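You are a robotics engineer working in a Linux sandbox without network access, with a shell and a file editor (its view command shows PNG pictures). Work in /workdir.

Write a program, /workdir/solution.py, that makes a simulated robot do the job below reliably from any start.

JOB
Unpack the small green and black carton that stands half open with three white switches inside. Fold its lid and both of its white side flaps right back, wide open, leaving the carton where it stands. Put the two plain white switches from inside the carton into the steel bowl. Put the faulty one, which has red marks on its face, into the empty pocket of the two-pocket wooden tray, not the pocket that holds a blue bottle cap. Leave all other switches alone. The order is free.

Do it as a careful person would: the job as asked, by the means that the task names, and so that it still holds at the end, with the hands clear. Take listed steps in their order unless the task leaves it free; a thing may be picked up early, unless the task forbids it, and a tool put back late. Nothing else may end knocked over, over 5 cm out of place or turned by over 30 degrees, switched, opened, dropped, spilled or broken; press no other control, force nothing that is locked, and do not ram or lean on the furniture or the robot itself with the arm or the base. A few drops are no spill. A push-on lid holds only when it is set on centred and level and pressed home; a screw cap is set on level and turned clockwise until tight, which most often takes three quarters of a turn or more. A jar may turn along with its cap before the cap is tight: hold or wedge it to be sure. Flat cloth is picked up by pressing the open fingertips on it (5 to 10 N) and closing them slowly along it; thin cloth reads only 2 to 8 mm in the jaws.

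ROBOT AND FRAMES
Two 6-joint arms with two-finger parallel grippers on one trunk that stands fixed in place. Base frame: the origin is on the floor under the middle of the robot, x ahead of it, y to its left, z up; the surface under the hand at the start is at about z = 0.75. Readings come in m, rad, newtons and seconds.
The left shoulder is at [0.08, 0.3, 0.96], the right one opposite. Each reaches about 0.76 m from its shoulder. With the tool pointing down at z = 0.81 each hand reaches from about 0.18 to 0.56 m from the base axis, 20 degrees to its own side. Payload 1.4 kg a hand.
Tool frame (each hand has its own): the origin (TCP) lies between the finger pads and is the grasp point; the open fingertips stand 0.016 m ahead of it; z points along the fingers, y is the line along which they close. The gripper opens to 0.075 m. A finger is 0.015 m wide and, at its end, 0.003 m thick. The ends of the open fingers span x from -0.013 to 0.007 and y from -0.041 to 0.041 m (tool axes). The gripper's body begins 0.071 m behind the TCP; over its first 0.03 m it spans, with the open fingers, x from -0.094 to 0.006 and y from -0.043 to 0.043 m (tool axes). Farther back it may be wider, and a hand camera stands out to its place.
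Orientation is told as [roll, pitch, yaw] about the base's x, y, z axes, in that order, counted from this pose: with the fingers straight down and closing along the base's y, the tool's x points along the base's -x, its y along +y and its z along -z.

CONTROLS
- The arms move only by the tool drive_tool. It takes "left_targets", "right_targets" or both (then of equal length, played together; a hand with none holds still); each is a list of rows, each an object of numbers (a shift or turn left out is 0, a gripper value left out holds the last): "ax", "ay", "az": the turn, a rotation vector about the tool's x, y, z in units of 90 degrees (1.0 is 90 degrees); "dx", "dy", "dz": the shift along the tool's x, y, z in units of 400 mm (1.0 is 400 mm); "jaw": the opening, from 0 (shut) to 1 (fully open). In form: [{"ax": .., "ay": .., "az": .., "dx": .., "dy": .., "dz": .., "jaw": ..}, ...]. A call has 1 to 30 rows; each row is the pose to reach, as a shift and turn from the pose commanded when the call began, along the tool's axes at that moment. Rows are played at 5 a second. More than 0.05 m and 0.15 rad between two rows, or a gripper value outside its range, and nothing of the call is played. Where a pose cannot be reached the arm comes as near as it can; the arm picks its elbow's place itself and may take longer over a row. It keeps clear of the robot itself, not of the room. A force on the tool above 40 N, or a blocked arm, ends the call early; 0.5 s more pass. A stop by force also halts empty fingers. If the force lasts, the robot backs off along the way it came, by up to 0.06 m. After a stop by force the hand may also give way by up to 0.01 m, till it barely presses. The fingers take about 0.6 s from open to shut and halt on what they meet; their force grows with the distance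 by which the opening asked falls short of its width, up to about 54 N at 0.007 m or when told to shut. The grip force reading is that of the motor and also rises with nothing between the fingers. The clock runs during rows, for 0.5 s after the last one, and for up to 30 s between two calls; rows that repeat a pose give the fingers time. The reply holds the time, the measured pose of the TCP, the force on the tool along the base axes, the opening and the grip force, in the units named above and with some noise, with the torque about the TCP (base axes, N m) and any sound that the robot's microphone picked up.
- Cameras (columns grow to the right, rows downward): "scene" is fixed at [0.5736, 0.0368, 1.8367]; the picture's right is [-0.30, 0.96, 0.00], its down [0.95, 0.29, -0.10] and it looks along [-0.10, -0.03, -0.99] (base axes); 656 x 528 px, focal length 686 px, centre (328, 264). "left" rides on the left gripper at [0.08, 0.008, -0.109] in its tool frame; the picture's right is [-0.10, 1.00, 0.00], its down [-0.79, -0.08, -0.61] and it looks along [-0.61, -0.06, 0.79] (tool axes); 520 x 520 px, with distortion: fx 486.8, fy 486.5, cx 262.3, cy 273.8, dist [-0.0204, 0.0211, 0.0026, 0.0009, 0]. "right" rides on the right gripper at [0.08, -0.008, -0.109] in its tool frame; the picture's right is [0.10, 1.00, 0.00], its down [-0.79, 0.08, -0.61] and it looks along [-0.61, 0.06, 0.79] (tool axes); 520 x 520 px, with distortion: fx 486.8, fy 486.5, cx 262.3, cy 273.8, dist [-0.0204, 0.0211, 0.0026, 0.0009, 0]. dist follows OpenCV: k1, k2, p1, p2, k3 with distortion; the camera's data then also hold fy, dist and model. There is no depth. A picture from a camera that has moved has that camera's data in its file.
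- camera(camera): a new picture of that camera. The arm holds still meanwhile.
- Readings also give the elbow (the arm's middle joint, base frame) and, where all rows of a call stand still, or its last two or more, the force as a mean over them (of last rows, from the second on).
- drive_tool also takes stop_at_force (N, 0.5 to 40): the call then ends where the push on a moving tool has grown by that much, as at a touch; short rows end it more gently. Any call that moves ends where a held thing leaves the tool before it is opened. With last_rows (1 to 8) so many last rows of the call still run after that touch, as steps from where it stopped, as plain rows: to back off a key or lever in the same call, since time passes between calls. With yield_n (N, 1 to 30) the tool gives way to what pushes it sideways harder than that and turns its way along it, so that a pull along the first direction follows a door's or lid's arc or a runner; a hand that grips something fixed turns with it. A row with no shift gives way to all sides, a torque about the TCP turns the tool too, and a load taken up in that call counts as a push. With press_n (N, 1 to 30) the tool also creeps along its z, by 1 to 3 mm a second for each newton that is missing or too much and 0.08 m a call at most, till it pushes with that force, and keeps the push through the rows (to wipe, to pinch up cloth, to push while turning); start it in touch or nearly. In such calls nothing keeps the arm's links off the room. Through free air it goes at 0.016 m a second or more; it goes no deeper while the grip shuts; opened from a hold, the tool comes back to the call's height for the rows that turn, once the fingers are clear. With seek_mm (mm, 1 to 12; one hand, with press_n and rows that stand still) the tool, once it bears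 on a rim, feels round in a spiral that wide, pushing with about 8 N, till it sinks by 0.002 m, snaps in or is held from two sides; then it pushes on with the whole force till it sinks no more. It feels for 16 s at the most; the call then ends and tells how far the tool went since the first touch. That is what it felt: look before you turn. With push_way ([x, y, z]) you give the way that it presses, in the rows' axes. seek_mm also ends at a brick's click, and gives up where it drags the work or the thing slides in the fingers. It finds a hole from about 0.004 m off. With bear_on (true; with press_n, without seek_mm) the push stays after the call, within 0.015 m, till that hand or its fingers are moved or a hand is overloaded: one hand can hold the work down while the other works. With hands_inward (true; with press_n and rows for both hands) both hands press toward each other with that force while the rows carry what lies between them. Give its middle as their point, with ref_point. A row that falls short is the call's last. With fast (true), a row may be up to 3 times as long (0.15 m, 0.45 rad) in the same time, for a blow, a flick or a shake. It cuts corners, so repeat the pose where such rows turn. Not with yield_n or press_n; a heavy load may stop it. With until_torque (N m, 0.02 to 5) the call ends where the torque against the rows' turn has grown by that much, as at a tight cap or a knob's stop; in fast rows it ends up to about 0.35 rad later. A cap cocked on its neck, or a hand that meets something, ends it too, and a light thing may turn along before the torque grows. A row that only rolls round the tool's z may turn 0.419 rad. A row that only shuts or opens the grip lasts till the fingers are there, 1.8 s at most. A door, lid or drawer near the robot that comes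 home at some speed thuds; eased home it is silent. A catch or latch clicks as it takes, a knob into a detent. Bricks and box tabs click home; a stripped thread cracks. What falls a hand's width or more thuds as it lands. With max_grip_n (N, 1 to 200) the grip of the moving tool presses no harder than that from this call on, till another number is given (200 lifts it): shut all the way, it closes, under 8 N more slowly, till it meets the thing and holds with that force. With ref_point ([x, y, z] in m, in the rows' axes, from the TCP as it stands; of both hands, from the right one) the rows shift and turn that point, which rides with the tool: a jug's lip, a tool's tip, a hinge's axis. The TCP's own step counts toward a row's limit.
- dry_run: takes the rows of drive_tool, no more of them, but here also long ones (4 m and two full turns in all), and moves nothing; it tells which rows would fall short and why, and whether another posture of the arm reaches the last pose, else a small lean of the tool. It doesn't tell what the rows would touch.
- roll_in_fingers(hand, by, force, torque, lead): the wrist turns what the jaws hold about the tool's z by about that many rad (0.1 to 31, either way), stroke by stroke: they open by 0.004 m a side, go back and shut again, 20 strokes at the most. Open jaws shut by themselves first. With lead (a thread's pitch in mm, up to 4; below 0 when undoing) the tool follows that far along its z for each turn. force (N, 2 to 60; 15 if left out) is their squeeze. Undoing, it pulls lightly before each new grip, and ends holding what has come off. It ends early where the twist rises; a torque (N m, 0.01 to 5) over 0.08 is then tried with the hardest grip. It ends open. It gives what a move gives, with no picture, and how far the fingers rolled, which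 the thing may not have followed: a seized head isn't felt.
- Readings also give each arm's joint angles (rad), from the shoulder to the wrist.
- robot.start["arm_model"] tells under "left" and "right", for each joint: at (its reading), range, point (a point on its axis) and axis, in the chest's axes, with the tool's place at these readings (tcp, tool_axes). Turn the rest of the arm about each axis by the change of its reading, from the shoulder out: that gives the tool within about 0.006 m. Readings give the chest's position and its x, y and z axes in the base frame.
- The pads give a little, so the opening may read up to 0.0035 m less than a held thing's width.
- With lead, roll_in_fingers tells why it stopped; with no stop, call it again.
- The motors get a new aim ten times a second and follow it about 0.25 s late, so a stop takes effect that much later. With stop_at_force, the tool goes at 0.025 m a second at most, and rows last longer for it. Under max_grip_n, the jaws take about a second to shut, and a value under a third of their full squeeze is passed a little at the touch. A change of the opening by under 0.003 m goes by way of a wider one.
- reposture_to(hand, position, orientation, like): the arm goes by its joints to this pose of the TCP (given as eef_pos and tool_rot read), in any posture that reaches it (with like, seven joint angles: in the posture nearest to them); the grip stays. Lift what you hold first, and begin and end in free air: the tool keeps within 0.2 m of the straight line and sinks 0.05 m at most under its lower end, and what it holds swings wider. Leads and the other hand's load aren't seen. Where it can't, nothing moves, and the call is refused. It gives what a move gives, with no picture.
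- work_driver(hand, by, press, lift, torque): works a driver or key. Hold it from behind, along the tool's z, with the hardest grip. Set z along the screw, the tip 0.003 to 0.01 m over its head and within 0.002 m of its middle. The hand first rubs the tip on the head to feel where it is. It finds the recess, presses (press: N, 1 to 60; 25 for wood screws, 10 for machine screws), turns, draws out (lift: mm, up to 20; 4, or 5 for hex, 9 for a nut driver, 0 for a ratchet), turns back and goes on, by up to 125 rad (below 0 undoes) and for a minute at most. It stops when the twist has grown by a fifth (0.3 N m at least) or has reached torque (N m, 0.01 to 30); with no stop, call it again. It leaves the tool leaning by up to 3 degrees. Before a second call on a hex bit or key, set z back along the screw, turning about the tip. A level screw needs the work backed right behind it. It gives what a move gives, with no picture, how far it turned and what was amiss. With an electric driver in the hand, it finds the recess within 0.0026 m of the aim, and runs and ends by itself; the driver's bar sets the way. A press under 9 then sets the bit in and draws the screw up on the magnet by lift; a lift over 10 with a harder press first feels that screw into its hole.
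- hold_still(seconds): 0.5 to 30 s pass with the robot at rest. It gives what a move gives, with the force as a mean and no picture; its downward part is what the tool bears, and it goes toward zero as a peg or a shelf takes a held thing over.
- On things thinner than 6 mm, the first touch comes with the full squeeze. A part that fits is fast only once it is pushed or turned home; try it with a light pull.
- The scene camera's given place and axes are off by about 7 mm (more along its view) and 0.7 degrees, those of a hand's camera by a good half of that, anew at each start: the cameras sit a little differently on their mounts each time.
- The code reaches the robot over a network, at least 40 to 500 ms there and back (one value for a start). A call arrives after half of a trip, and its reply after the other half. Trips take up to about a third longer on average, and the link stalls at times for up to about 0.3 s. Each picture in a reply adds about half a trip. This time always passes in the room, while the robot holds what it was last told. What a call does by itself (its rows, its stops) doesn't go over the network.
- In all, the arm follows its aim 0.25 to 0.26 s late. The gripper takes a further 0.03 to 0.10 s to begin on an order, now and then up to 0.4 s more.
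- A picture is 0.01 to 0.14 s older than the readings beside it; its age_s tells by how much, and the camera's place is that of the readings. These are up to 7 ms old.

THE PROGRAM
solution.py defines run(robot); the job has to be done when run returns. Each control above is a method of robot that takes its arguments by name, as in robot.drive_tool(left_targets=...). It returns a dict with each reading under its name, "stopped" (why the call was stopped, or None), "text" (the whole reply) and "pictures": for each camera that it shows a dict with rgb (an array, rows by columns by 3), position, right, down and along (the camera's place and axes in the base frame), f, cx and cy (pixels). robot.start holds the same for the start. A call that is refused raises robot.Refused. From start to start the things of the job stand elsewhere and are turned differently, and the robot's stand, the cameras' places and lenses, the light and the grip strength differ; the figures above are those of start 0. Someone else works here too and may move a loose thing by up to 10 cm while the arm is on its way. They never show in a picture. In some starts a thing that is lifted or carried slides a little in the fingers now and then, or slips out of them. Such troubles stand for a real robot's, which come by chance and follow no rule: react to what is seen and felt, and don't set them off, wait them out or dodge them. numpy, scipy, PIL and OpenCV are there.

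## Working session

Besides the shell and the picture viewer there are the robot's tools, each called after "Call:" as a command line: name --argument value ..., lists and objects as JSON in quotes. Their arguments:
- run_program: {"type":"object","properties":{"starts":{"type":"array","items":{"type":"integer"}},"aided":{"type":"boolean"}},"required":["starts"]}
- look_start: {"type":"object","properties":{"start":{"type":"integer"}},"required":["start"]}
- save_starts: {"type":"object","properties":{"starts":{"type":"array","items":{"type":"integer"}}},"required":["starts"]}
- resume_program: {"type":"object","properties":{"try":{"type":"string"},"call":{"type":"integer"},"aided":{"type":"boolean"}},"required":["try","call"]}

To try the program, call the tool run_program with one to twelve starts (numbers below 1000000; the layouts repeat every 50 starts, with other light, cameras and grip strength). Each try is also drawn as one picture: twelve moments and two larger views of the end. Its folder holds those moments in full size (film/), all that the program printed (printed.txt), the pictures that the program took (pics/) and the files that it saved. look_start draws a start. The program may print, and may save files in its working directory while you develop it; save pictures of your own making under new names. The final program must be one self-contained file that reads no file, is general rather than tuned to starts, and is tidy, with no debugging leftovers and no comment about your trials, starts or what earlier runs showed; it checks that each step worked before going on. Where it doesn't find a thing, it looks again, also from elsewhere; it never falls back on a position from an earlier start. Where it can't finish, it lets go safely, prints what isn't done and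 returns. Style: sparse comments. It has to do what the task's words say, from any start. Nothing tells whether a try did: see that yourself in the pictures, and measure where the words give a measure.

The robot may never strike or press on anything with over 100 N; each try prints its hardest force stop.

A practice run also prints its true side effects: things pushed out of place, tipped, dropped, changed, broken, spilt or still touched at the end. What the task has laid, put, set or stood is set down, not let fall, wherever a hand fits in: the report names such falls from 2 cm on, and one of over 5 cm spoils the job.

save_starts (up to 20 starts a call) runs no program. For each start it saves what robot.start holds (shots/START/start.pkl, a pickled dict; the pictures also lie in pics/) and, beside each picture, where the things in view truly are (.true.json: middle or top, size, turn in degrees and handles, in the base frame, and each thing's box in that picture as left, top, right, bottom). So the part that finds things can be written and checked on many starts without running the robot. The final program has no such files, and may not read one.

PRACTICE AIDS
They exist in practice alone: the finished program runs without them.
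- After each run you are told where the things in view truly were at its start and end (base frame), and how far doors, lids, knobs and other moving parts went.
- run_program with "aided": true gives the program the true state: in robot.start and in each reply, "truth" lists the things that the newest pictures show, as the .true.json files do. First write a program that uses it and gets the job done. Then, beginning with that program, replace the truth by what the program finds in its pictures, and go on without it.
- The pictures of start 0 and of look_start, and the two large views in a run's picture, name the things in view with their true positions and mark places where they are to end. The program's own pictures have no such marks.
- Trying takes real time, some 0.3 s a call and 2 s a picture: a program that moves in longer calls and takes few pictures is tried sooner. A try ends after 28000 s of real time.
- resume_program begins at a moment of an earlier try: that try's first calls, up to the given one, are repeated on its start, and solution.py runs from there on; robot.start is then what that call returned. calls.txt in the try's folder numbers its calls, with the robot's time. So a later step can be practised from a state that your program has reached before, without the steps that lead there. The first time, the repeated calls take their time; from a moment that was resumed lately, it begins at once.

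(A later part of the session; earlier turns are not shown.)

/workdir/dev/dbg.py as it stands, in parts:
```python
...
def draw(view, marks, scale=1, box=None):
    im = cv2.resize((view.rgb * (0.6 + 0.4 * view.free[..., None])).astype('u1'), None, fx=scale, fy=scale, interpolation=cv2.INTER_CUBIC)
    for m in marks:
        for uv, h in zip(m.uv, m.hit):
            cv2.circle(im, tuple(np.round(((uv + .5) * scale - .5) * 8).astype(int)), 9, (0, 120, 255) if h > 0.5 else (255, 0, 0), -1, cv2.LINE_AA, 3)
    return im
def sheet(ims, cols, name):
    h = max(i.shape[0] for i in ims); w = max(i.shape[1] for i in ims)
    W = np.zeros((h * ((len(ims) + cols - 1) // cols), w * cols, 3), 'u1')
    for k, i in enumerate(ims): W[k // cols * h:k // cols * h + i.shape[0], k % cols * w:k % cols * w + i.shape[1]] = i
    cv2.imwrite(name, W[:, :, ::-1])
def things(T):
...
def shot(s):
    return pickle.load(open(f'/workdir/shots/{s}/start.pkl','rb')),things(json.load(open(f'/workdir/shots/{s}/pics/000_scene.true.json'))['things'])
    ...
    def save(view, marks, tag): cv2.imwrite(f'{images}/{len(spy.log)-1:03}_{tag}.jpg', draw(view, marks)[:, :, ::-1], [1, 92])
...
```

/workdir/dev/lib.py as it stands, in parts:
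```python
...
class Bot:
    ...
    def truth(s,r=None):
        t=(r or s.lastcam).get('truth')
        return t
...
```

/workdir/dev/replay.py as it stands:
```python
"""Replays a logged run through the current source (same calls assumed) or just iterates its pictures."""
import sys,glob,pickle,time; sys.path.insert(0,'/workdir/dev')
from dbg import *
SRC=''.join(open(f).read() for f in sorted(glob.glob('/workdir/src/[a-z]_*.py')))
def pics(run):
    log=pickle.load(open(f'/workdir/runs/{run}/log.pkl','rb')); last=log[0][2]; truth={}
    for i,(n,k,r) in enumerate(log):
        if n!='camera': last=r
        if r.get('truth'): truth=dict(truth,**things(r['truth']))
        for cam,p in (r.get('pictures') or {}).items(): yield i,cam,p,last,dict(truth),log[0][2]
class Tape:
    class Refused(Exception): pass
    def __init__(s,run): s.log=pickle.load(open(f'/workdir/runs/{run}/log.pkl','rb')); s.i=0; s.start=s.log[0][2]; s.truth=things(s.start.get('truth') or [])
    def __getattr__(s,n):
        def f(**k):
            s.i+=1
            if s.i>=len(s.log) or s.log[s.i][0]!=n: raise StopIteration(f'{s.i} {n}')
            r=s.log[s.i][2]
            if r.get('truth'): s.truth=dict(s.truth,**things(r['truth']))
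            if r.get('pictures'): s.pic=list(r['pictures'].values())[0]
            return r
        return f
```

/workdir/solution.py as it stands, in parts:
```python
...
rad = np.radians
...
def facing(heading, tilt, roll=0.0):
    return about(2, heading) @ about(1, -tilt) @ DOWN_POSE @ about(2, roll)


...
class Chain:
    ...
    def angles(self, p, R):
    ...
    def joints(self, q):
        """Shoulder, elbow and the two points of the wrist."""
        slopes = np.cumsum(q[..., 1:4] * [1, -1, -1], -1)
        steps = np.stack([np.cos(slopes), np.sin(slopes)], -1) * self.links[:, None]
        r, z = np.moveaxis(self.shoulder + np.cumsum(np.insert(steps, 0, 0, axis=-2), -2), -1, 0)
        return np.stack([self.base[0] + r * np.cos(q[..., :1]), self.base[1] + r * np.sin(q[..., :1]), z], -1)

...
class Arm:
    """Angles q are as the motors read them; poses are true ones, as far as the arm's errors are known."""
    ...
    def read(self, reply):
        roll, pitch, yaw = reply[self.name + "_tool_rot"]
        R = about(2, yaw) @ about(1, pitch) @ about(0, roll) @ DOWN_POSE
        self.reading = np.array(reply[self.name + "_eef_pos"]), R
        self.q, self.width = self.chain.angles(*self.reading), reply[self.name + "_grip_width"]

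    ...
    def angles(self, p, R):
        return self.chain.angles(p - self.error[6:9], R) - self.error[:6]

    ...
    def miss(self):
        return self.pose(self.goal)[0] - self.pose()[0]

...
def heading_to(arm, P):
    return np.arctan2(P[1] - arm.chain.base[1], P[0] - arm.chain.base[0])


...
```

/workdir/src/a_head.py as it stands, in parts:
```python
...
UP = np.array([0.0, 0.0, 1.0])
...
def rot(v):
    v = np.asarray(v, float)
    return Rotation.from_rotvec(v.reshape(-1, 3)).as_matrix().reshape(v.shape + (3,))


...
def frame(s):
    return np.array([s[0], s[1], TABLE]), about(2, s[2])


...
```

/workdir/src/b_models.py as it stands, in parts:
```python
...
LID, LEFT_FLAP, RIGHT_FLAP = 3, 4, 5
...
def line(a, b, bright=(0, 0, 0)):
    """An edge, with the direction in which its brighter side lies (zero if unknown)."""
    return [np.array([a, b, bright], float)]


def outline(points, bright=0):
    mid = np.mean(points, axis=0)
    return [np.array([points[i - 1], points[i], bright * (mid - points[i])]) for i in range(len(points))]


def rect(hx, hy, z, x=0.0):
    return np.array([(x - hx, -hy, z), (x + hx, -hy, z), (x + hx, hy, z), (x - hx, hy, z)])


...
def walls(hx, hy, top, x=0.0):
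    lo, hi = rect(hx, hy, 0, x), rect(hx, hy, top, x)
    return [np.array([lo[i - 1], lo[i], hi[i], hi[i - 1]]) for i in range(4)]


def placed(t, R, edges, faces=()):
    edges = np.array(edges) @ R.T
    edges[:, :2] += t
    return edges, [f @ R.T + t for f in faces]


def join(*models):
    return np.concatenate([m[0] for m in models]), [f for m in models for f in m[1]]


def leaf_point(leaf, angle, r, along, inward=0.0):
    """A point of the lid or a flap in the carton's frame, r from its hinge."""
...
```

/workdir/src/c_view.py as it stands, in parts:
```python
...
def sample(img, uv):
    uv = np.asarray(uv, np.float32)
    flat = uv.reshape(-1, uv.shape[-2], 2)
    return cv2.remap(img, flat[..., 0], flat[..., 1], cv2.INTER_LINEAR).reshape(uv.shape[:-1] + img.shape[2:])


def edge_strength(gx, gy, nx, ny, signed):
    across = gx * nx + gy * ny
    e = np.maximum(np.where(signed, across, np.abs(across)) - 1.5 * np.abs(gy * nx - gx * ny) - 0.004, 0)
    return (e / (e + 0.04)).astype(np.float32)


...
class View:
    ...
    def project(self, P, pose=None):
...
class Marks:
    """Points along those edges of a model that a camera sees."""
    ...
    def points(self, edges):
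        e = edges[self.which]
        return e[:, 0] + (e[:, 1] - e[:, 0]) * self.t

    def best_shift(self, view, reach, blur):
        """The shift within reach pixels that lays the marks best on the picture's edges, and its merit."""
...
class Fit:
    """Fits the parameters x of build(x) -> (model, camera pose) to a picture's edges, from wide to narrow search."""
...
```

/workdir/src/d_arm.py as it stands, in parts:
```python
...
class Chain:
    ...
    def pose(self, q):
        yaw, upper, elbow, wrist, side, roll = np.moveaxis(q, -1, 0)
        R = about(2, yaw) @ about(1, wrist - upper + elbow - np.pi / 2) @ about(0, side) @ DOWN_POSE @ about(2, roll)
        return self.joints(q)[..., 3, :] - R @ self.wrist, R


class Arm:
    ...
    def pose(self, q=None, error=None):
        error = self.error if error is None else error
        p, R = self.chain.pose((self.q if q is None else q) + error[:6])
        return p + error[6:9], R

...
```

View /workdir/view/a.png

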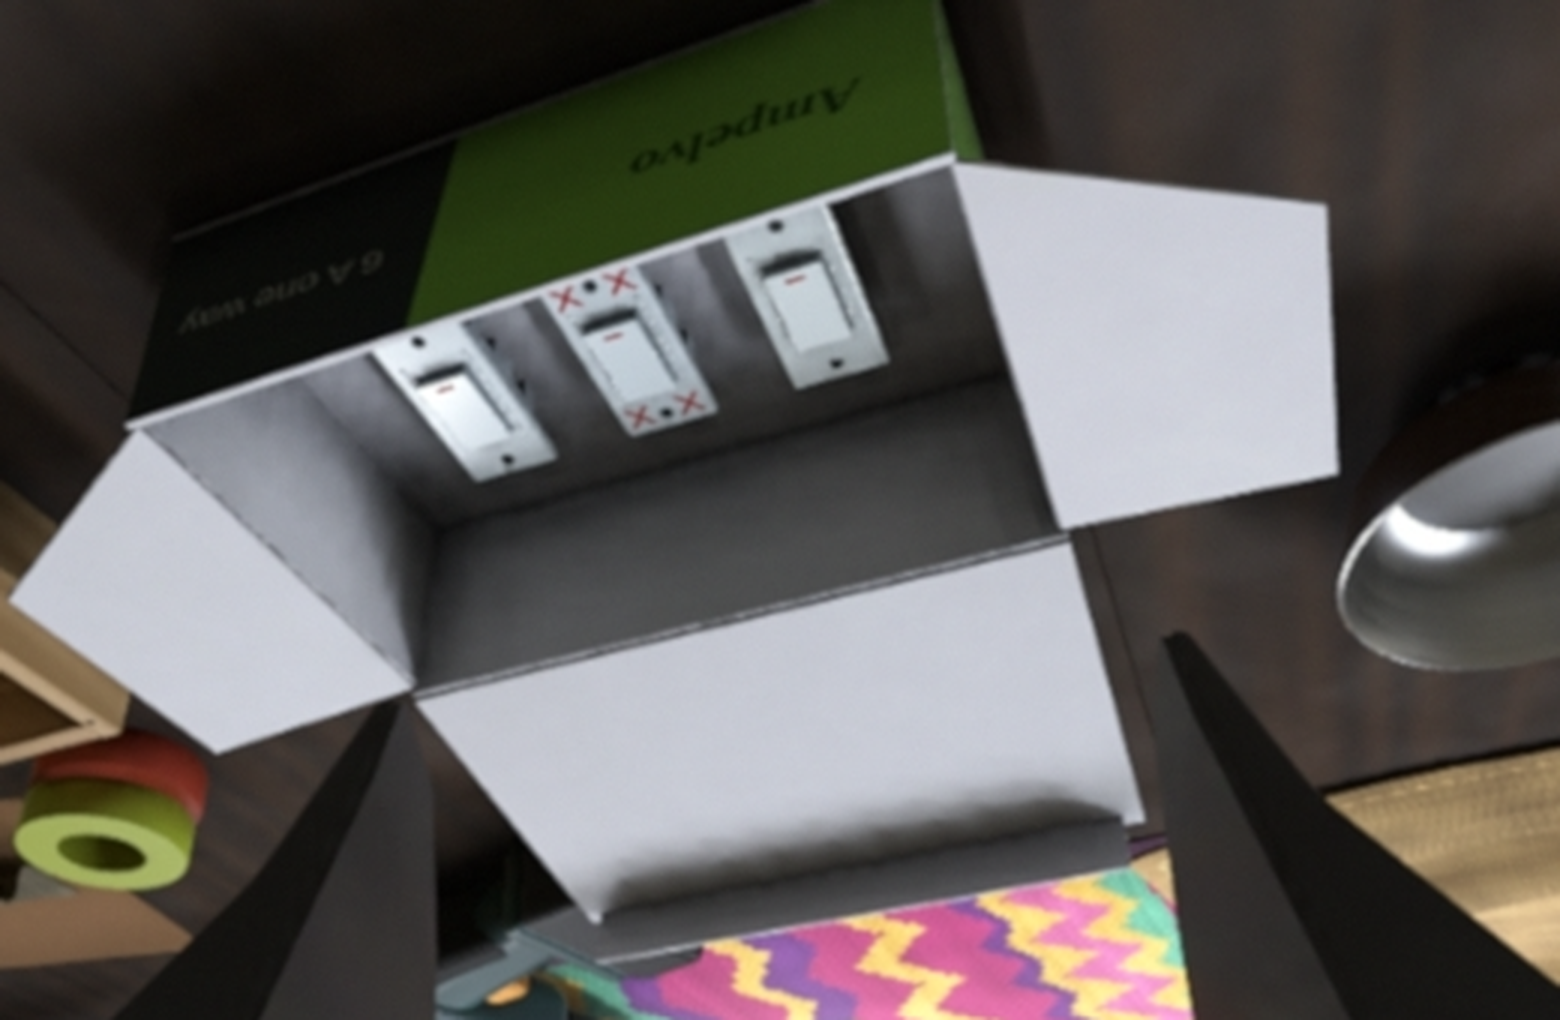

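```bash
cd /workdir; cat > dev/bundle.py <<'E'
import sys; sys.path.insert(0,'/workdir/dev')
from replay import *
exec(SRC)
def load(name,scene=False):
    out=[];seen=set()
    for f in sorted(glob.glob('/tmp/fits_*.pkl')):
        for o in pickle.load(open(f,'rb'))[::-1]:
            k=(o['run'],o['i'])
            if o['name']==name and (o['cam']=='scene')==scene and k not in seen:
                seen.add(k); v=View(o['pic']); v.free=o['free'].astype('f4'); v.pose=o['pose']; o['view']=v; out.append(o)
    return out
def moved(pose,d): return pose[0]+d[:3], rot(d[3:6])@pose[1]
def bundle(views,model,g,names,sig,rounds,ps=(.004,)*3+(.02,)*3):
    g=np.array(g,float); g0=g.copy(); n=len(g)
    for o in views: o.setdefault('d',np.zeros(6))
    for widths in rounds:
        H=np.diag(np.array(sig,float)**-2.); b=H@(g0-g); sc=[]
        for o in views:
            v=o['view']
            f=Fit(v,lambda d:(model(o['st'],g),moved(v.pose,d)),o['d'],ps,widths,prior=np.zeros(6)); o['d']=f.x
            m=Marks(v,model(o['st'],g),moved(v.pose,f.x)); o['fit']=f; sc.append(f.score)
            if len(m.uv)<20: continue
            w_=widths[-1]; steps=np.arange(-w_,w_+.01,.25); uv=m.uv[:,None]+steps[:,None]*m.n[:,None]
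            gx,gy=sample(v.gx,uv),sample(v.gy,uv)
            e=edge_strength(gx,gy,m.n[:,:1],m.n[:,1:],m.signed[:,None]); e*=sample(v.free,uv)*(e>=np.roll(e,1,1))*(e>=np.roll(e,-1,1)); e[:,[0,-1]]=0
            k=(e*np.exp(-.7*(steps/w_)**2)).argmax(1); wt,gap=e[np.arange(len(e)),k],steps[k]
            J=np.zeros((len(gap),n+6))
            for i in range(n+6):
                x=np.r_[g,f.x]+1e-4*np.eye(n+6)[i]*np.r_[np.full(n,1e3),np.ones(6)]
                J[:,i]=((v.project(m.points(model(o['st'],x[:n])[0]),moved(v.pose,x[n:]))-m.uv)*m.n).sum(1)/(.1 if i<n else 1e-4)
            w=.3*wt/(1+(gap/(.4*w_))**2); A=(J.T*w)@J; r=(J.T*w)@gap; A[n:,n:]+=np.diag(np.array(ps)**-2.); r[n:]-=f.x/np.array(ps)**2
            K=A[:n,n:]@np.linalg.inv(A[n:,n:]); H+=A[:n,:n]-K@A[n:,:n]; b+=r[:n]-K@r[n:]
        g+=1.3*np.linalg.solve(H,b); print(round(np.mean(sc),3),round(np.min(sc),2),flush=True)
    print(', '.join(f'{a}={x:.1f}' for a,x in zip(names,g))); return g
def edge_hits(views):
    S={}
    for o in views:
        m=o['fit'].marks
        for w,h in zip(m.which,m.hit): S.setdefault(int(w),[]).append(h)
    print({k:(len(v),round(float(np.mean(v)),2)) for k,v in sorted(S.items())})
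E
cat > /tmp/b1.py <<'E'
import sys; sys.path.insert(0,'/workdir/dev')
from bundle import *
P=dict(xo=62.5,xi=60.5,yt=-24.5,yb=-16.5,bx=62.5,by=100,bz=0.5,f0=-59.5,f1=-27,f2=57,f3=60.5,fr=69.5,fr0=0,fi=0,fi0=0,lw=100,lr=125,lr0=0,li=0,li0=0,tr=121,tw=96,tl=25,tr1=121,ix=60.5,iy=98,iz=2,top=65,cx=62.5,cy=100)
N=list(P)
def model(s,g):
    p=type('o',(),dict(zip(N,np.array(g)/1e3))); wide=np.array([-1,-1,1,1]); a=np.array
    L=[leaf_point(LID,s[LID],a([p.lr0,p.lr,p.lr,p.lr0]),p.lw*wide,a([p.li0,p.li,p.li,p.li0])),leaf_point(LID,s[LID],a([p.tr,p.tr1,p.tr1,p.tr]),p.tw*wide,a([.001,p.tl,p.tl,.001]))]
    for l in (4,5): L+=[leaf_point(l,s[l],a([p.fr0,p.fr,p.fr,p.fr0]),a([p.f0,p.f1,p.f2,p.f3]),a([p.fi0,p.fi,p.fi,p.fi0]))]
    e=line((-p.xo,-.1,p.top),(-p.xo,.1,p.top),(1,0,0))+line((-p.xi,-.098,p.top),(-p.xi,.098,p.top),(-1,0,0))+line((-p.xo,p.yt,.064),(-p.xo,p.yb,.002),(0,1,0))
    e+=outline(rect(p.bx,p.by,p.bz))
    for c in rect(p.cx,p.cy,0.): e+=line(c,c+.064*UP)
    for f in L: e+=outline(f)
    e+=outline(rect(p.ix,p.iy,p.iz))
    return placed(*frame(s),e,L+walls(.0615,.099,.065)+[rect(.0625,.1,.0035)])
V=load('carton'); print(len(V))
for o in V: o['st']=np.r_[o['s'][:3],o['T']['carton'][3:]]
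sig=[2]*len(N); sig[0]=.2; sig[N.index('cy')]=.2
g=bundle(V,model,list(P.values()),N,sig,[[6,4,4]]+[[4]]*3+[[3]]*3+[[2.5]]*3); edge_hits(V)
sheet([draw(o['view'],[o['fit'].marks]) for o in V[3:60:10]],3,'view/a.png')
E
time python3 /tmp/b1.py
```

```text
115
0.818 0.62
0.851 0.6
0.884 0.65
0.866 0.62
0.867 0.63
0.91 0.68
0.918 0.7
0.906 0.65
0.906 0.64
0.905 0.64
xo=62.6, xi=60.3, yt=-23.8, yb=-15.9, bx=62.6, by=100.0, bz=-0.4, f0=-60.1, f1=-27.9, f2=56.7, f3=60.2, fr=68.8, fr0=-0.6, fi=0.0, fi0=-0.2, lw=99.6, lr=124.0, lr0=-0.3, li=1.2, li0=0.4, tr=120.0, tw=93.7, tl=22.2, tr1=119.8, ix=62.6, iy=100.0, iz=-0.4, top=63.7, cx=62.2, cy=99.8
{0: (3440, 1.0), 1: (3553, 0.93), 2: (814, 0.98), 3: (2185, 0.99), 4: (108, 0.92), 6: (189, 0.96), 7: (316, 0.79), 8: (865, 0.51), 9: (733, 0.53), 10: (454, 0.79), 11: (4216, 0.98), 12: (1417, 0.86), 13: (2077, 0.97), 14: (1236, 0.83), 15: (3413, 0.78), 16: (200, 0.7), 17: (3234, 0.94), 18: (132, 0.74), 19: (1794, 0.96), 20: (892, 0.96), 21: (721, 0.92), 22: (1125, 0.96), 23: (1902, 0.9), 24: (866, 0.93), 25: (911, 0.86), 26: (1049, 0.93), 27: (2185, 0.99), 28: (108, 0.92), 30: (189, 0.96)}
real	0m28.133s
user	0m27.733s
sys	0m0.560s
```

View /workdir/view/a.png

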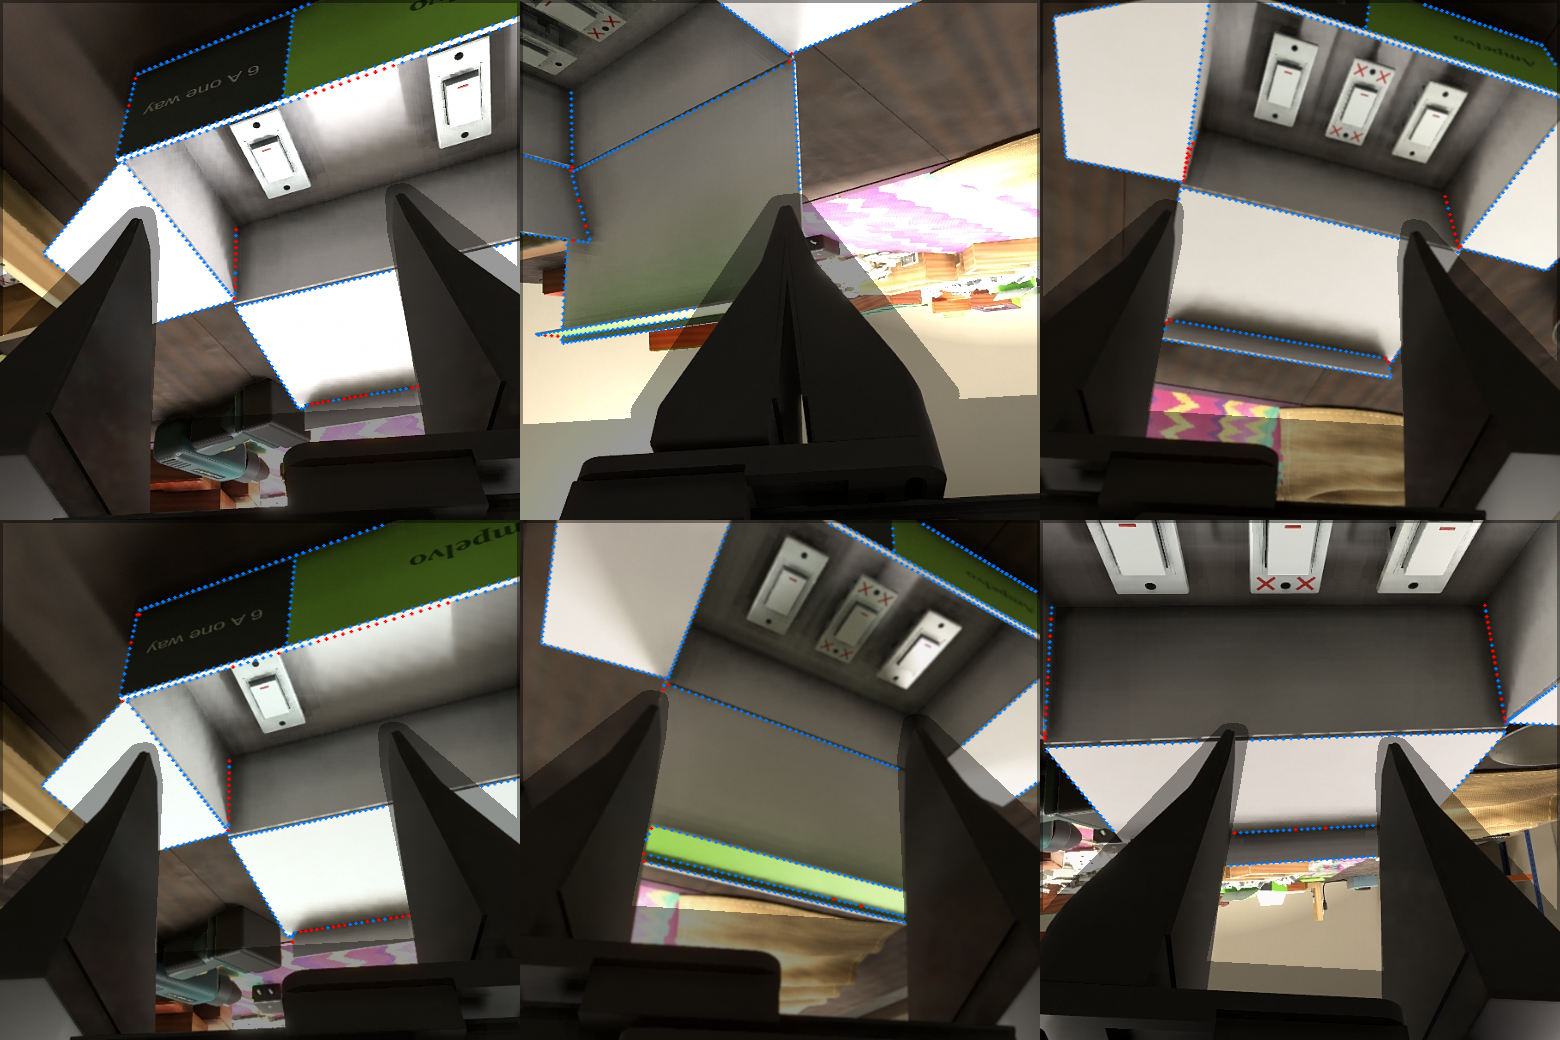

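```bash
cd /workdir; ls runs/014_start57/pics | head -40; python3 - <<'E'
from PIL import Image
import glob
fs=sorted(glob.glob('runs/014_start57/pics/*_scene.png'))
print(fs)
ims=[Image.open(f).crop((110,150,530,450)).resize((840,600),Image.LANCZOS) for f in (fs[1],fs[2],fs[3])]+[Image.open('runs/013_start8/pics/065_right.png').resize((600,600))]
W=Image.new('RGB',(1680,1200))
for k,i in enumerate(ims): W.paste(i,(k%2*840,k//2*600))
W.save('view/a.png')
E
```

```text
000_left.json
000_left.png
000_right.json
000_right.png
000_scene.json
000_scene.png
006_scene.json
006_scene.png
009_left.json
009_left.png
012_left.json
012_left.png
021_left.json
021_left.png
024_scene.json
024_scene.png
028_scene.json
028_scene.png
033_scene.json
033_scene.png
037_scene.json
037_scene.png
042_scene.json
042_scene.png
046_scene.json
046_scene.png
051_scene.json
051_scene.png
055_scene.json
055_scene.png
['runs/014_start57/pics/000_scene.png', 'runs/014_start57/pics/006_scene.png', 'runs/014_start57/pics/024_scene.png', 'runs/014_start57/pics/028_scene.png', 'runs/014_start57/pics/033_scene.png', 'runs/014_start57/pics/037_scene.png', 'runs/014_start57/pics/042_scene.png', 'runs/014_start57/pics/046_scene.png', 'runs/014_start57/pics/051_scene.png', 'runs/014_start57/pics/055_scene.png']
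```

View /workdir/view/a.png

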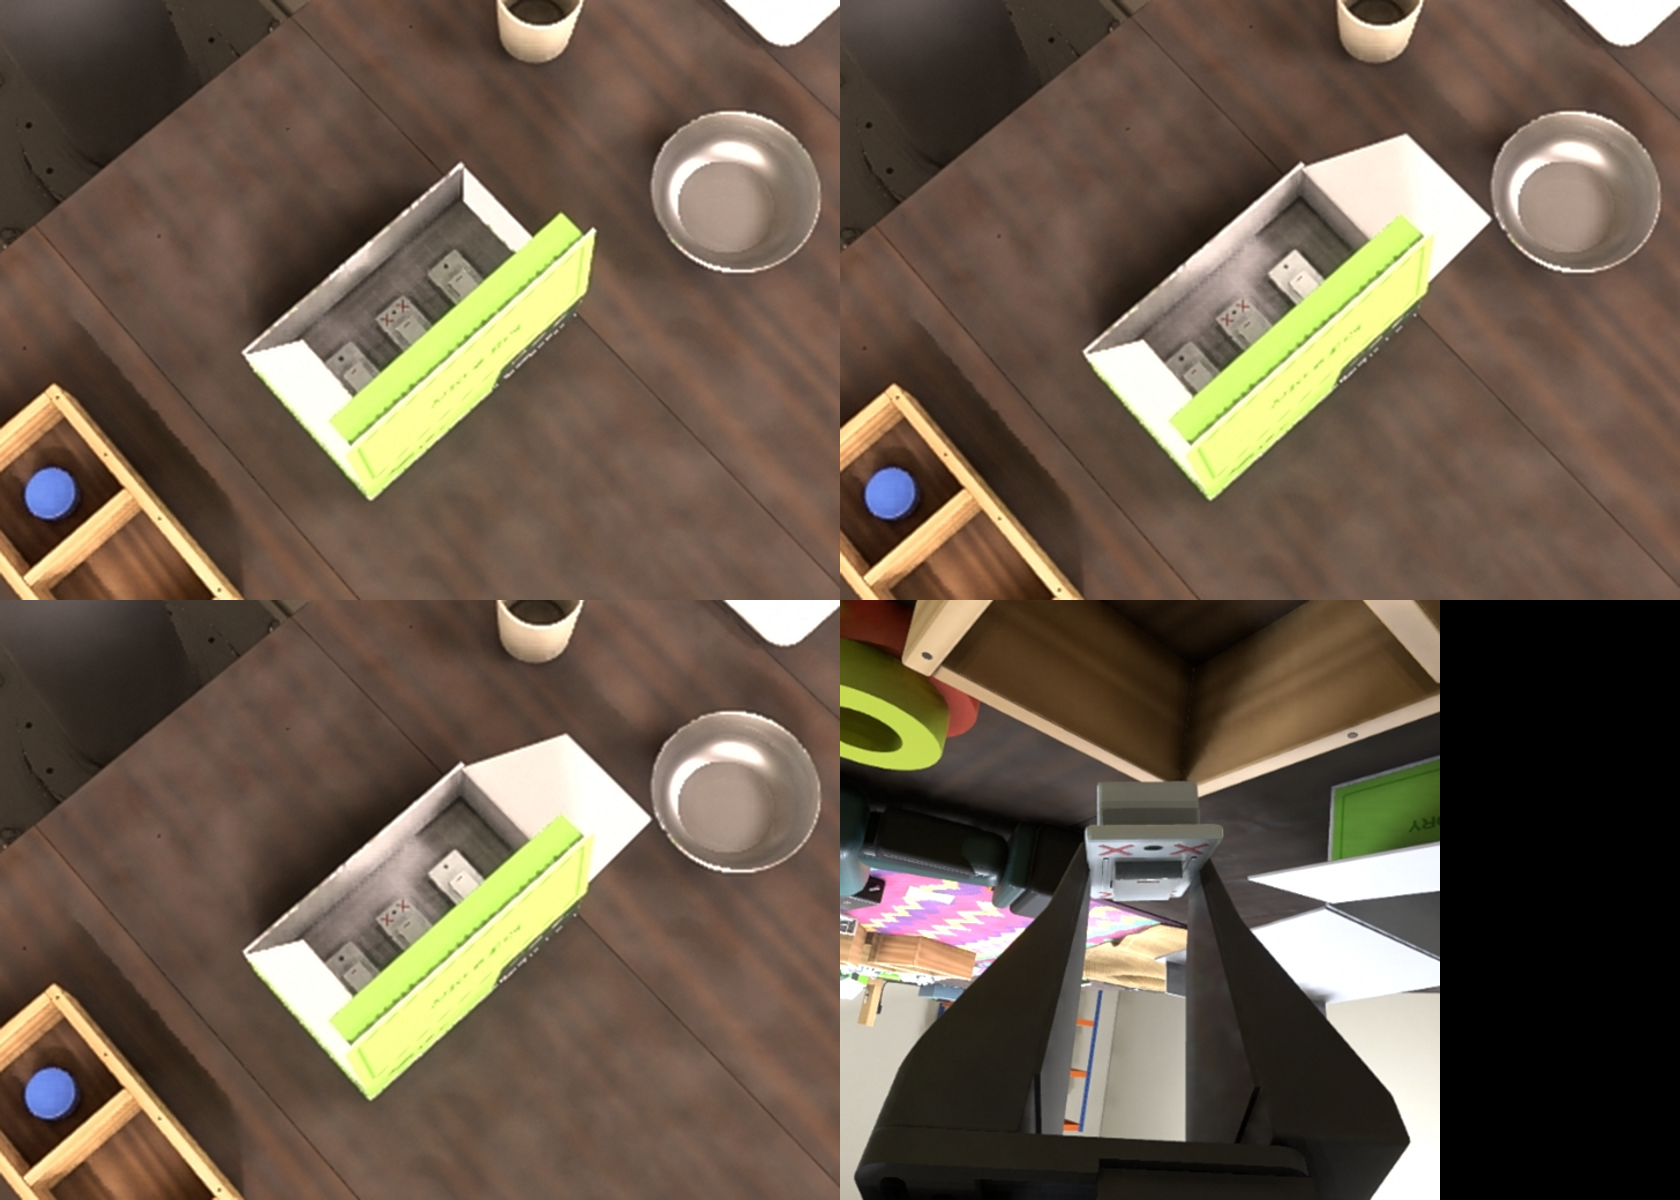

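```bash
cd /workdir; cat > /tmp/a.py <<'E'
import sys; sys.path.insert(0,'dev')
from replay import *
for run_ in ['013_start8','013_start23','013_start3']:
    G={}; exec(open(f'/workdir/runs/{run_}/solution.py').read().split('# ======== dev')[0],G); tape=Tape(run_)
    def note(job,kind,*a):
        if kind=='at place' and a[0].name=='left':
            arm,plan=a; p,R=arm.pose(); off=np.r_[job.things['bowl'][:2]-tape.truth['bowl'][:2],0]
            print(run_,tape.i,'miss',arm.miss().round(3),'tcp',(p-off).round(3),'cam',(p-off+R@[.089,.008,-.121]).round(3),'tip',(p-off+R@[0,0,.016]).round(3),'bowl',tape.truth['bowl'],'joints',(arm.chain.joints(arm.q+arm.error[:6])+arm.error[6:9]-off).round(3).tolist())
    G['Job'].note=note
    try: G['run'](tape)
    except StopIteration: pass
    print([ (t['name'],t['centre'],t['size']) for t in tape.start['truth'] if t['name'] in('kitchen scale','plastic cup')])
exec(SRC)
class Rb: start=tape.start
L=Arm(Rb,'left'); print(L.chain.links,L.chain.wrist,L.chain.shoulder,L.chain.base,np.degrees(L.chain.limits).round())
for d in (.66,.70,.72,.74,.76,.78,.80):
    P=np.array([d,.2,.775]); t=rad(np.arange(0,90)); q=L.angles(P,facing(heading_to(L,P),t)); e=np.degrees(q[:,2])
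    print(d,[int(np.argmax(e>x)) for x in (12,22,30,36)])
E
python3 /tmp/a.py; python3 - <<'E'
import sys; sys.path.insert(0,'/workdir/dev')
from dbg import *
o=[]
for s in range(50):
    d,T=shot(s); c=T['carton']; b=T.get('bowl'); o.append((round(float(np.hypot(b[0]-.08,b[1]-.3)),3),s,c[:2].round(2).tolist(),(b[:2]-c[:2]).round(3).tolist()))
for x in sorted(o)[::-1]: print(*x,end=' | ')
E
```

```text
013_start8 65 miss [-0.005  0.002 -0.016] tcp [0.772 0.183 0.803] cam [0.689 0.308 0.794] tip [0.785 0.175 0.796] bowl [0.782 0.209 0.   ] joints [[0.083, 0.291, 0.959], [0.339, 0.265, 1.018], [0.576, 0.24, 0.937], [0.642, 0.233, 0.904]]
Looking again: no safe way to put the switch down at the bowl
Looking again: no safe way to put the switch down at the bowl
Looking again: no safe way to put the switch down at the bowl
Looking again: no safe way to put the switch down at the bowl
[('plastic cup', [0.507, 0.21, 0.788], [0.064, 0.062, 0.075]), ('kitchen scale', [0.567, 0.44, 0.759], [0.17, 0.22, 0.018])]
Looking again: the tray isn't where it was
013_start23 71 miss [ 0. -0. -0.] tcp [0.751 0.204 0.788] cam [0.603 0.178 0.775] tip [0.764 0.203 0.78 ] bowl [0.755 0.18  0.   ] joints [[0.067, 0.295, 0.958], [0.323, 0.264, 1.014], [0.563, 0.234, 0.942], [0.627, 0.226, 0.905]]
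013_start23 86 miss [ 0.    -0.001 -0.002] tcp [0.743 0.162 0.8  ] cam [0.597 0.194 0.791] tip [0.756 0.16  0.791] bowl [0.752 0.18  0.   ] joints [[0.071, 0.291, 0.958], [0.325, 0.241, 1.014], [0.568, 0.193, 0.967], [0.629, 0.181, 0.927]]
Done.
[('plastic cup', [0.495, 0.21, 0.788], [0.064, 0.062, 0.075]), ('kitchen scale', [0.555, 0.44, 0.759], [0.17, 0.22, 0.018])]
013_start3 83 miss [ 0.    -0.    -0.001] tcp [0.667 0.188 0.783] cam [0.551 0.273 0.827] tip [0.676 0.184 0.77 ] bowl [0.66  0.174 0.   ] joints [[0.08, 0.296, 0.959], [0.315, 0.253, 1.071], [0.552, 0.21, 0.998], [0.597, 0.202, 0.939]]
013_start3 114 miss [ 0.001  0.    -0.001] tcp [0.645 0.159 0.786] cam [0.534 0.251 0.829] tip [0.653 0.153 0.773] bowl [0.66  0.174 0.   ] joints [[0.083, 0.296, 0.96], [0.315, 0.251, 1.077], [0.553, 0.205, 1.006], [0.594, 0.198, 0.945]]
Done.
[('plastic cup', [0.507, 0.16, 0.788], [0.064, 0.062, 0.075]), ('kitchen scale', [0.567, 0.39, 0.759], [0.17, 0.22, 0.018])]
[0.26403699 0.25215652 0.07402374] [-4.39787018e-02  1.86074468e-05 -1.66249943e-01] [0.02 0.96] [0.06 0.3 ] [[-173.  148.]
 [ -28.  178.]
 [   8.  161.]
 [ -74.  102.]
 [ -88.   88.]
 [-118.  118.]]
0.66 [29, 31, 33, 35]
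0.7 [39, 41, 43, 45]
0.72 [44, 46, 48, 51]
0.74 [50, 52, 55, 57]
0.76 [56, 59, 62, 65]
0.78 [64, 67, 71, 77]
0.8 [75, 82, 0, 0]
0.705 8 [0.63, -0.02] [0.152, 0.229] | 0.683 23 [0.62, -0.02] [0.137, 0.198] | 0.676 6 [0.61, 0.03] [0.142, 0.211] | 0.653 29 [0.61, -0.07] [0.118, 0.303] | 0.637 34 [0.59, -0.02] [0.117, 0.194] | 0.627 46 [0.56, -0.02] [0.147, 0.308] | 0.625 47 [0.56, -0.01] [0.138, 0.214] | 0.613 20 [0.56, -0.02] [0.138, 0.336] | 0.608 31 [0.59, -0.02] [0.093, 0.261] | 0.605 28 [0.6, -0.02] [0.074, 0.195] | 0.602 10 [0.54, -0.07] [0.122, 0.234] | 0.596 9 [0.56, -0.02] [0.095, 0.183] | 0.594 3 [0.63, -0.07] [0.033, 0.244] | 0.591 25 [0.53, 0.03] [0.14, 0.29] | 0.589 44 [0.55, -0.07] [0.095, 0.192] | 0.588 27 [0.55, 0.03] [0.121, 0.297] | 0.585 22 [0.56, -0.02] [0.098, 0.207] | 0.579 17 [0.51, 0.03] [0.149, 0.256] | 0.578 45 [0.56, -0.02] [0.093, 0.216] | 0.578 24 [0.54, 0.03] [0.122, 0.298] | 0.577 19 [0.52, 0.03] [0.132, 0.208] | 0.576 4 [0.54, -0.02] [0.114, 0.296] | 0.576 1 [0.53, -0.07] [0.122, 0.309] | 0.572 41 [0.61, 0.03] [0.041, 0.24] | 0.572 30 [0.52, -0.07] [0.12, 0.248] | 0.57 33 [0.53, -0.02] [0.115, 0.238] | 0.566 37 [0.57, -0.02] [0.075, 0.277] | 0.564 49 [0.51, -0.07] [0.123, 0.277] | 0.562 7 [0.56, -0.02] [0.079, 0.235] | 0.561 48 [0.55, 0.03] [0.09, 0.215] | 0.561 15 [0.51, 0.01] [0.129, 0.244] | 0.557 5 [0.56, -0.02] [0.067, 0.198] | 0.555 0 [0.51, 0.02] [0.125, 0.268] | 0.551 35 [0.55, -0.02] [0.079, 0.241] | 0.548 40 [0.55, -0.02] [0.063, 0.196] | 0.529 36 [0.52, -0.07] [0.07, 0.214] | 0.528 39 [0.58, 0.03] [0.019, 0.195] | 0.526 38 [0.51, 0.03] [0.094, 0.204] | 0.519 2 [0.55, -0.02] [0.034, 0.201] | 0.504 18 [0.51, -0.02] [0.071, 0.26] | 0.503 14 [0.54, -0.07] [0.023, 0.24] | 0.5 12 [0.51, 0.02] [0.068, 0.24] | 0.497 42 [0.51, 0.03] [0.065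, 0.231] | 0.487 13 [0.54, -0.02] [0.012, 0.205] | 0.479 43 [0.54, -0.02] [0.008, 0.22] | 0.478 26 [0.56, -0.02] [-0.001, 0.27] | 0.463 16 [0.54, 0.03] [0.004, 0.228] | 0.462 11 [0.51, 0.03] [0.031, 0.218] | 0.459 32 [0.51, 0.03] [0.024, 0.206] | 0.443 21 [0.51, 0.03] [0.007, 0.199] | 
```

```bash
cd /workdir; python3 - <<'E'
import pickle,sys,numpy as np,cv2
sys.path.insert(0,'dev')
from dbg import sheet
ims=[]
for s in (21,1):
    log=pickle.load(open(f'runs/008_start{s}/log.pkl','rb'))
    cams=[e for e in log if e[0]=='cam']
    print([(e[1]) for e in cams])
    r=[e for e in cams if e[1]=='right']; l=[e for e in cams if e[1]=='left']
    ims+=[r[-1][3]['rgb'],r[-2][3]['rgb'],l[-1][3]['rgb']]
sheet(ims,3,'view/a.png')
E
```

```text
['left', 'left', 'right', 'right', 'scene', 'left', 'left', 'left', 'left', 'left', 'right', 'right', 'right', 'right', 'right']
['left', 'left', 'right', 'right', 'scene', 'left', 'left', 'left', 'left', 'left', 'right', 'right', 'right', 'right', 'right']
```

View /workdir/view/a.png

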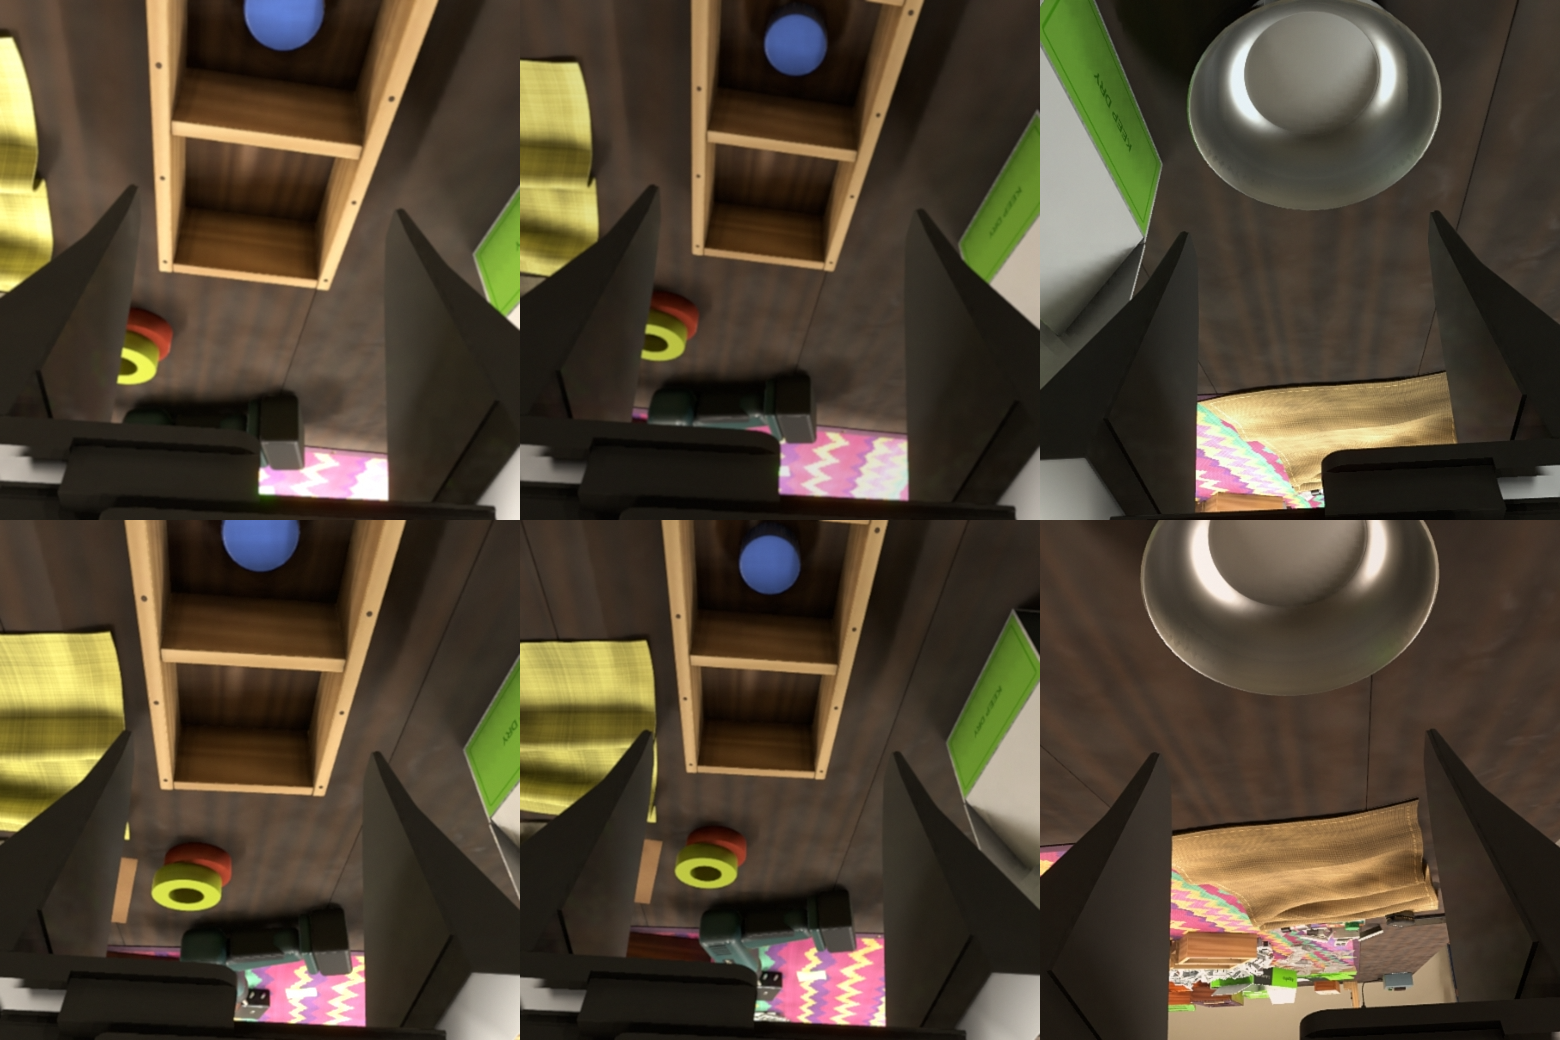

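```bash
cd /workdir; cat > /tmp/b2.py <<'E'
import sys; sys.path.insert(0,'/workdir/dev')
from bundle import *
P=dict(ox=92,oy=48,ix=86,iy=42,z=55,ze=55,d=3,dz=49,fx=85.5,fy=41.5,fz=5)
N=list(P)
def model(s,g):
    p=type('o',(),dict(zip(N,np.array(g)/1e3))); e=[]
    for k in (1,-1):
        e+=line((-p.ox,k*p.oy,p.z),(p.ox,k*p.oy,p.z),(0,-k,0))+line((-p.ix,k*p.iy,p.z),(p.ix,k*p.iy,p.z),(0,k,0))
        e+=line((k*p.ox,-p.oy,p.ze),(k*p.ox,p.oy,p.ze),(-k,0,0))+line((k*p.ix,-p.iy,p.ze),(k*p.ix,p.iy,p.ze),(k,0,0))
        e+=line((k*p.d,-p.iy,p.dz),(k*p.d,p.iy,p.dz),(-k,0,0))
    e+=outline(rect(p.fx,p.fy,p.fz),-1)
    return placed(*frame(s),e,walls(.087,.043,.053)+[walls(0,.043,.048)[0]])
V=load('tray'); rng=np.random.default_rng(0)
for o in V: o['st']=o['s']
for s in (3,8,21,1):
    log=pickle.load(open(f'runs/008_start{s}/log.pkl','rb')); T=shot(s)[1]
    for e in [e for e in log if e[0]=='cam' and e[1]=='right'][-2:]:
        v=View(e[3]); st=np.r_[T['tray'][:2],0]; m=model(st,list(P.values())); best=[]
        for k in range(60):
            pose=moved(v.pose,rng.normal(size=6)*np.r_[[.008]*3,[.04]*3]); mer,duv=Marks(v,m,pose,8,30).best_shift(v,100,3)
            pose=pose[0],rot(pose[1]@np.r_[duv[1],-duv[0],0]/487)@pose[1]; best.append((mer,pose))
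        fs=[(Fit(v,lambda d:(m,moved(pose,d)),np.zeros(6),[.01]*3+[.05]*3,[16,12,9,6,4,3]),pose) for _,pose in sorted(best,key=lambda b:-b[0])[:6]]
        f,pose=max(fs,key=lambda f:f[0].score*len(f[0].marks.uv)); v.pose=moved(pose,f.x); print(s,round(f.score,2)); V.append(dict(view=v,st=st))
for o in load('tray',True)[::5]: o['st']=o['s']; V.append(o)
sig=[3]*len(N); sig[4]=.3;sig[8]=sig[9]=sig[10]=.3
g=bundle(V,model,list(P.values()),N,sig,[[9,6,6]]+[[5]]*3+[[3]]*3+[[2.5]]*3,(.008,)*3+(.03,)*3); edge_hits(V); print([round(o['fit'].score,2) for o in V])
sheet([draw(o['view'],[o['fit'].marks]) for o in V[1:18:3]],3,'view/a.png')
E
time python3 /tmp/b2.py
```

```text
3 0.75
3 0.68
8 0.69
8 0.66
21 0.66
21 0.59
1 0.69
1 0.62
0.69 0.54
0.716 0.34
0.869 0.72
0.867 0.72
0.854 0.74
0.861 0.74
0.861 0.72
0.84 0.7
0.84 0.7
0.839 0.7
ox=93.6, oy=50.5, ix=86.0, iy=43.0, z=54.4, ze=53.8, d=3.8, dz=46.8, fx=85.6, fy=42.9, fz=5.6
{0: (827, 1.0), 1: (769, 0.9), 2: (430, 0.86), 3: (349, 0.93), 4: (419, 0.89), 5: (774, 0.96), 6: (747, 0.95), 7: (115, 1.0), 8: (105, 0.98), 9: (336, 0.74), 10: (84, 0.4), 11: (477, 0.89), 12: (491, 0.64), 13: (546, 0.58)}
[np.float32(0.87), np.float32(0.78), np.float32(0.82), np.float32(0.88), np.float32(0.8), np.float32(0.82), np.float32(0.89), np.float32(0.9), np.float32(0.95), np.float32(0.96), np.float32(0.95), np.float32(0.94), np.float32(0.95), np.float32(0.95), np.float32(0.94), np.float32(0.94), np.float32(0.84), np.float32(0.84), np.float32(0.73), np.float32(0.78), np.float32(0.77), np.float32(0.74), np.float32(0.7), np.float32(0.71), np.float32(0.74), np.float32(0.73), np.float32(0.74)]
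real	0m8.817s
user	0m7.973s
sys	0m0.968s
```

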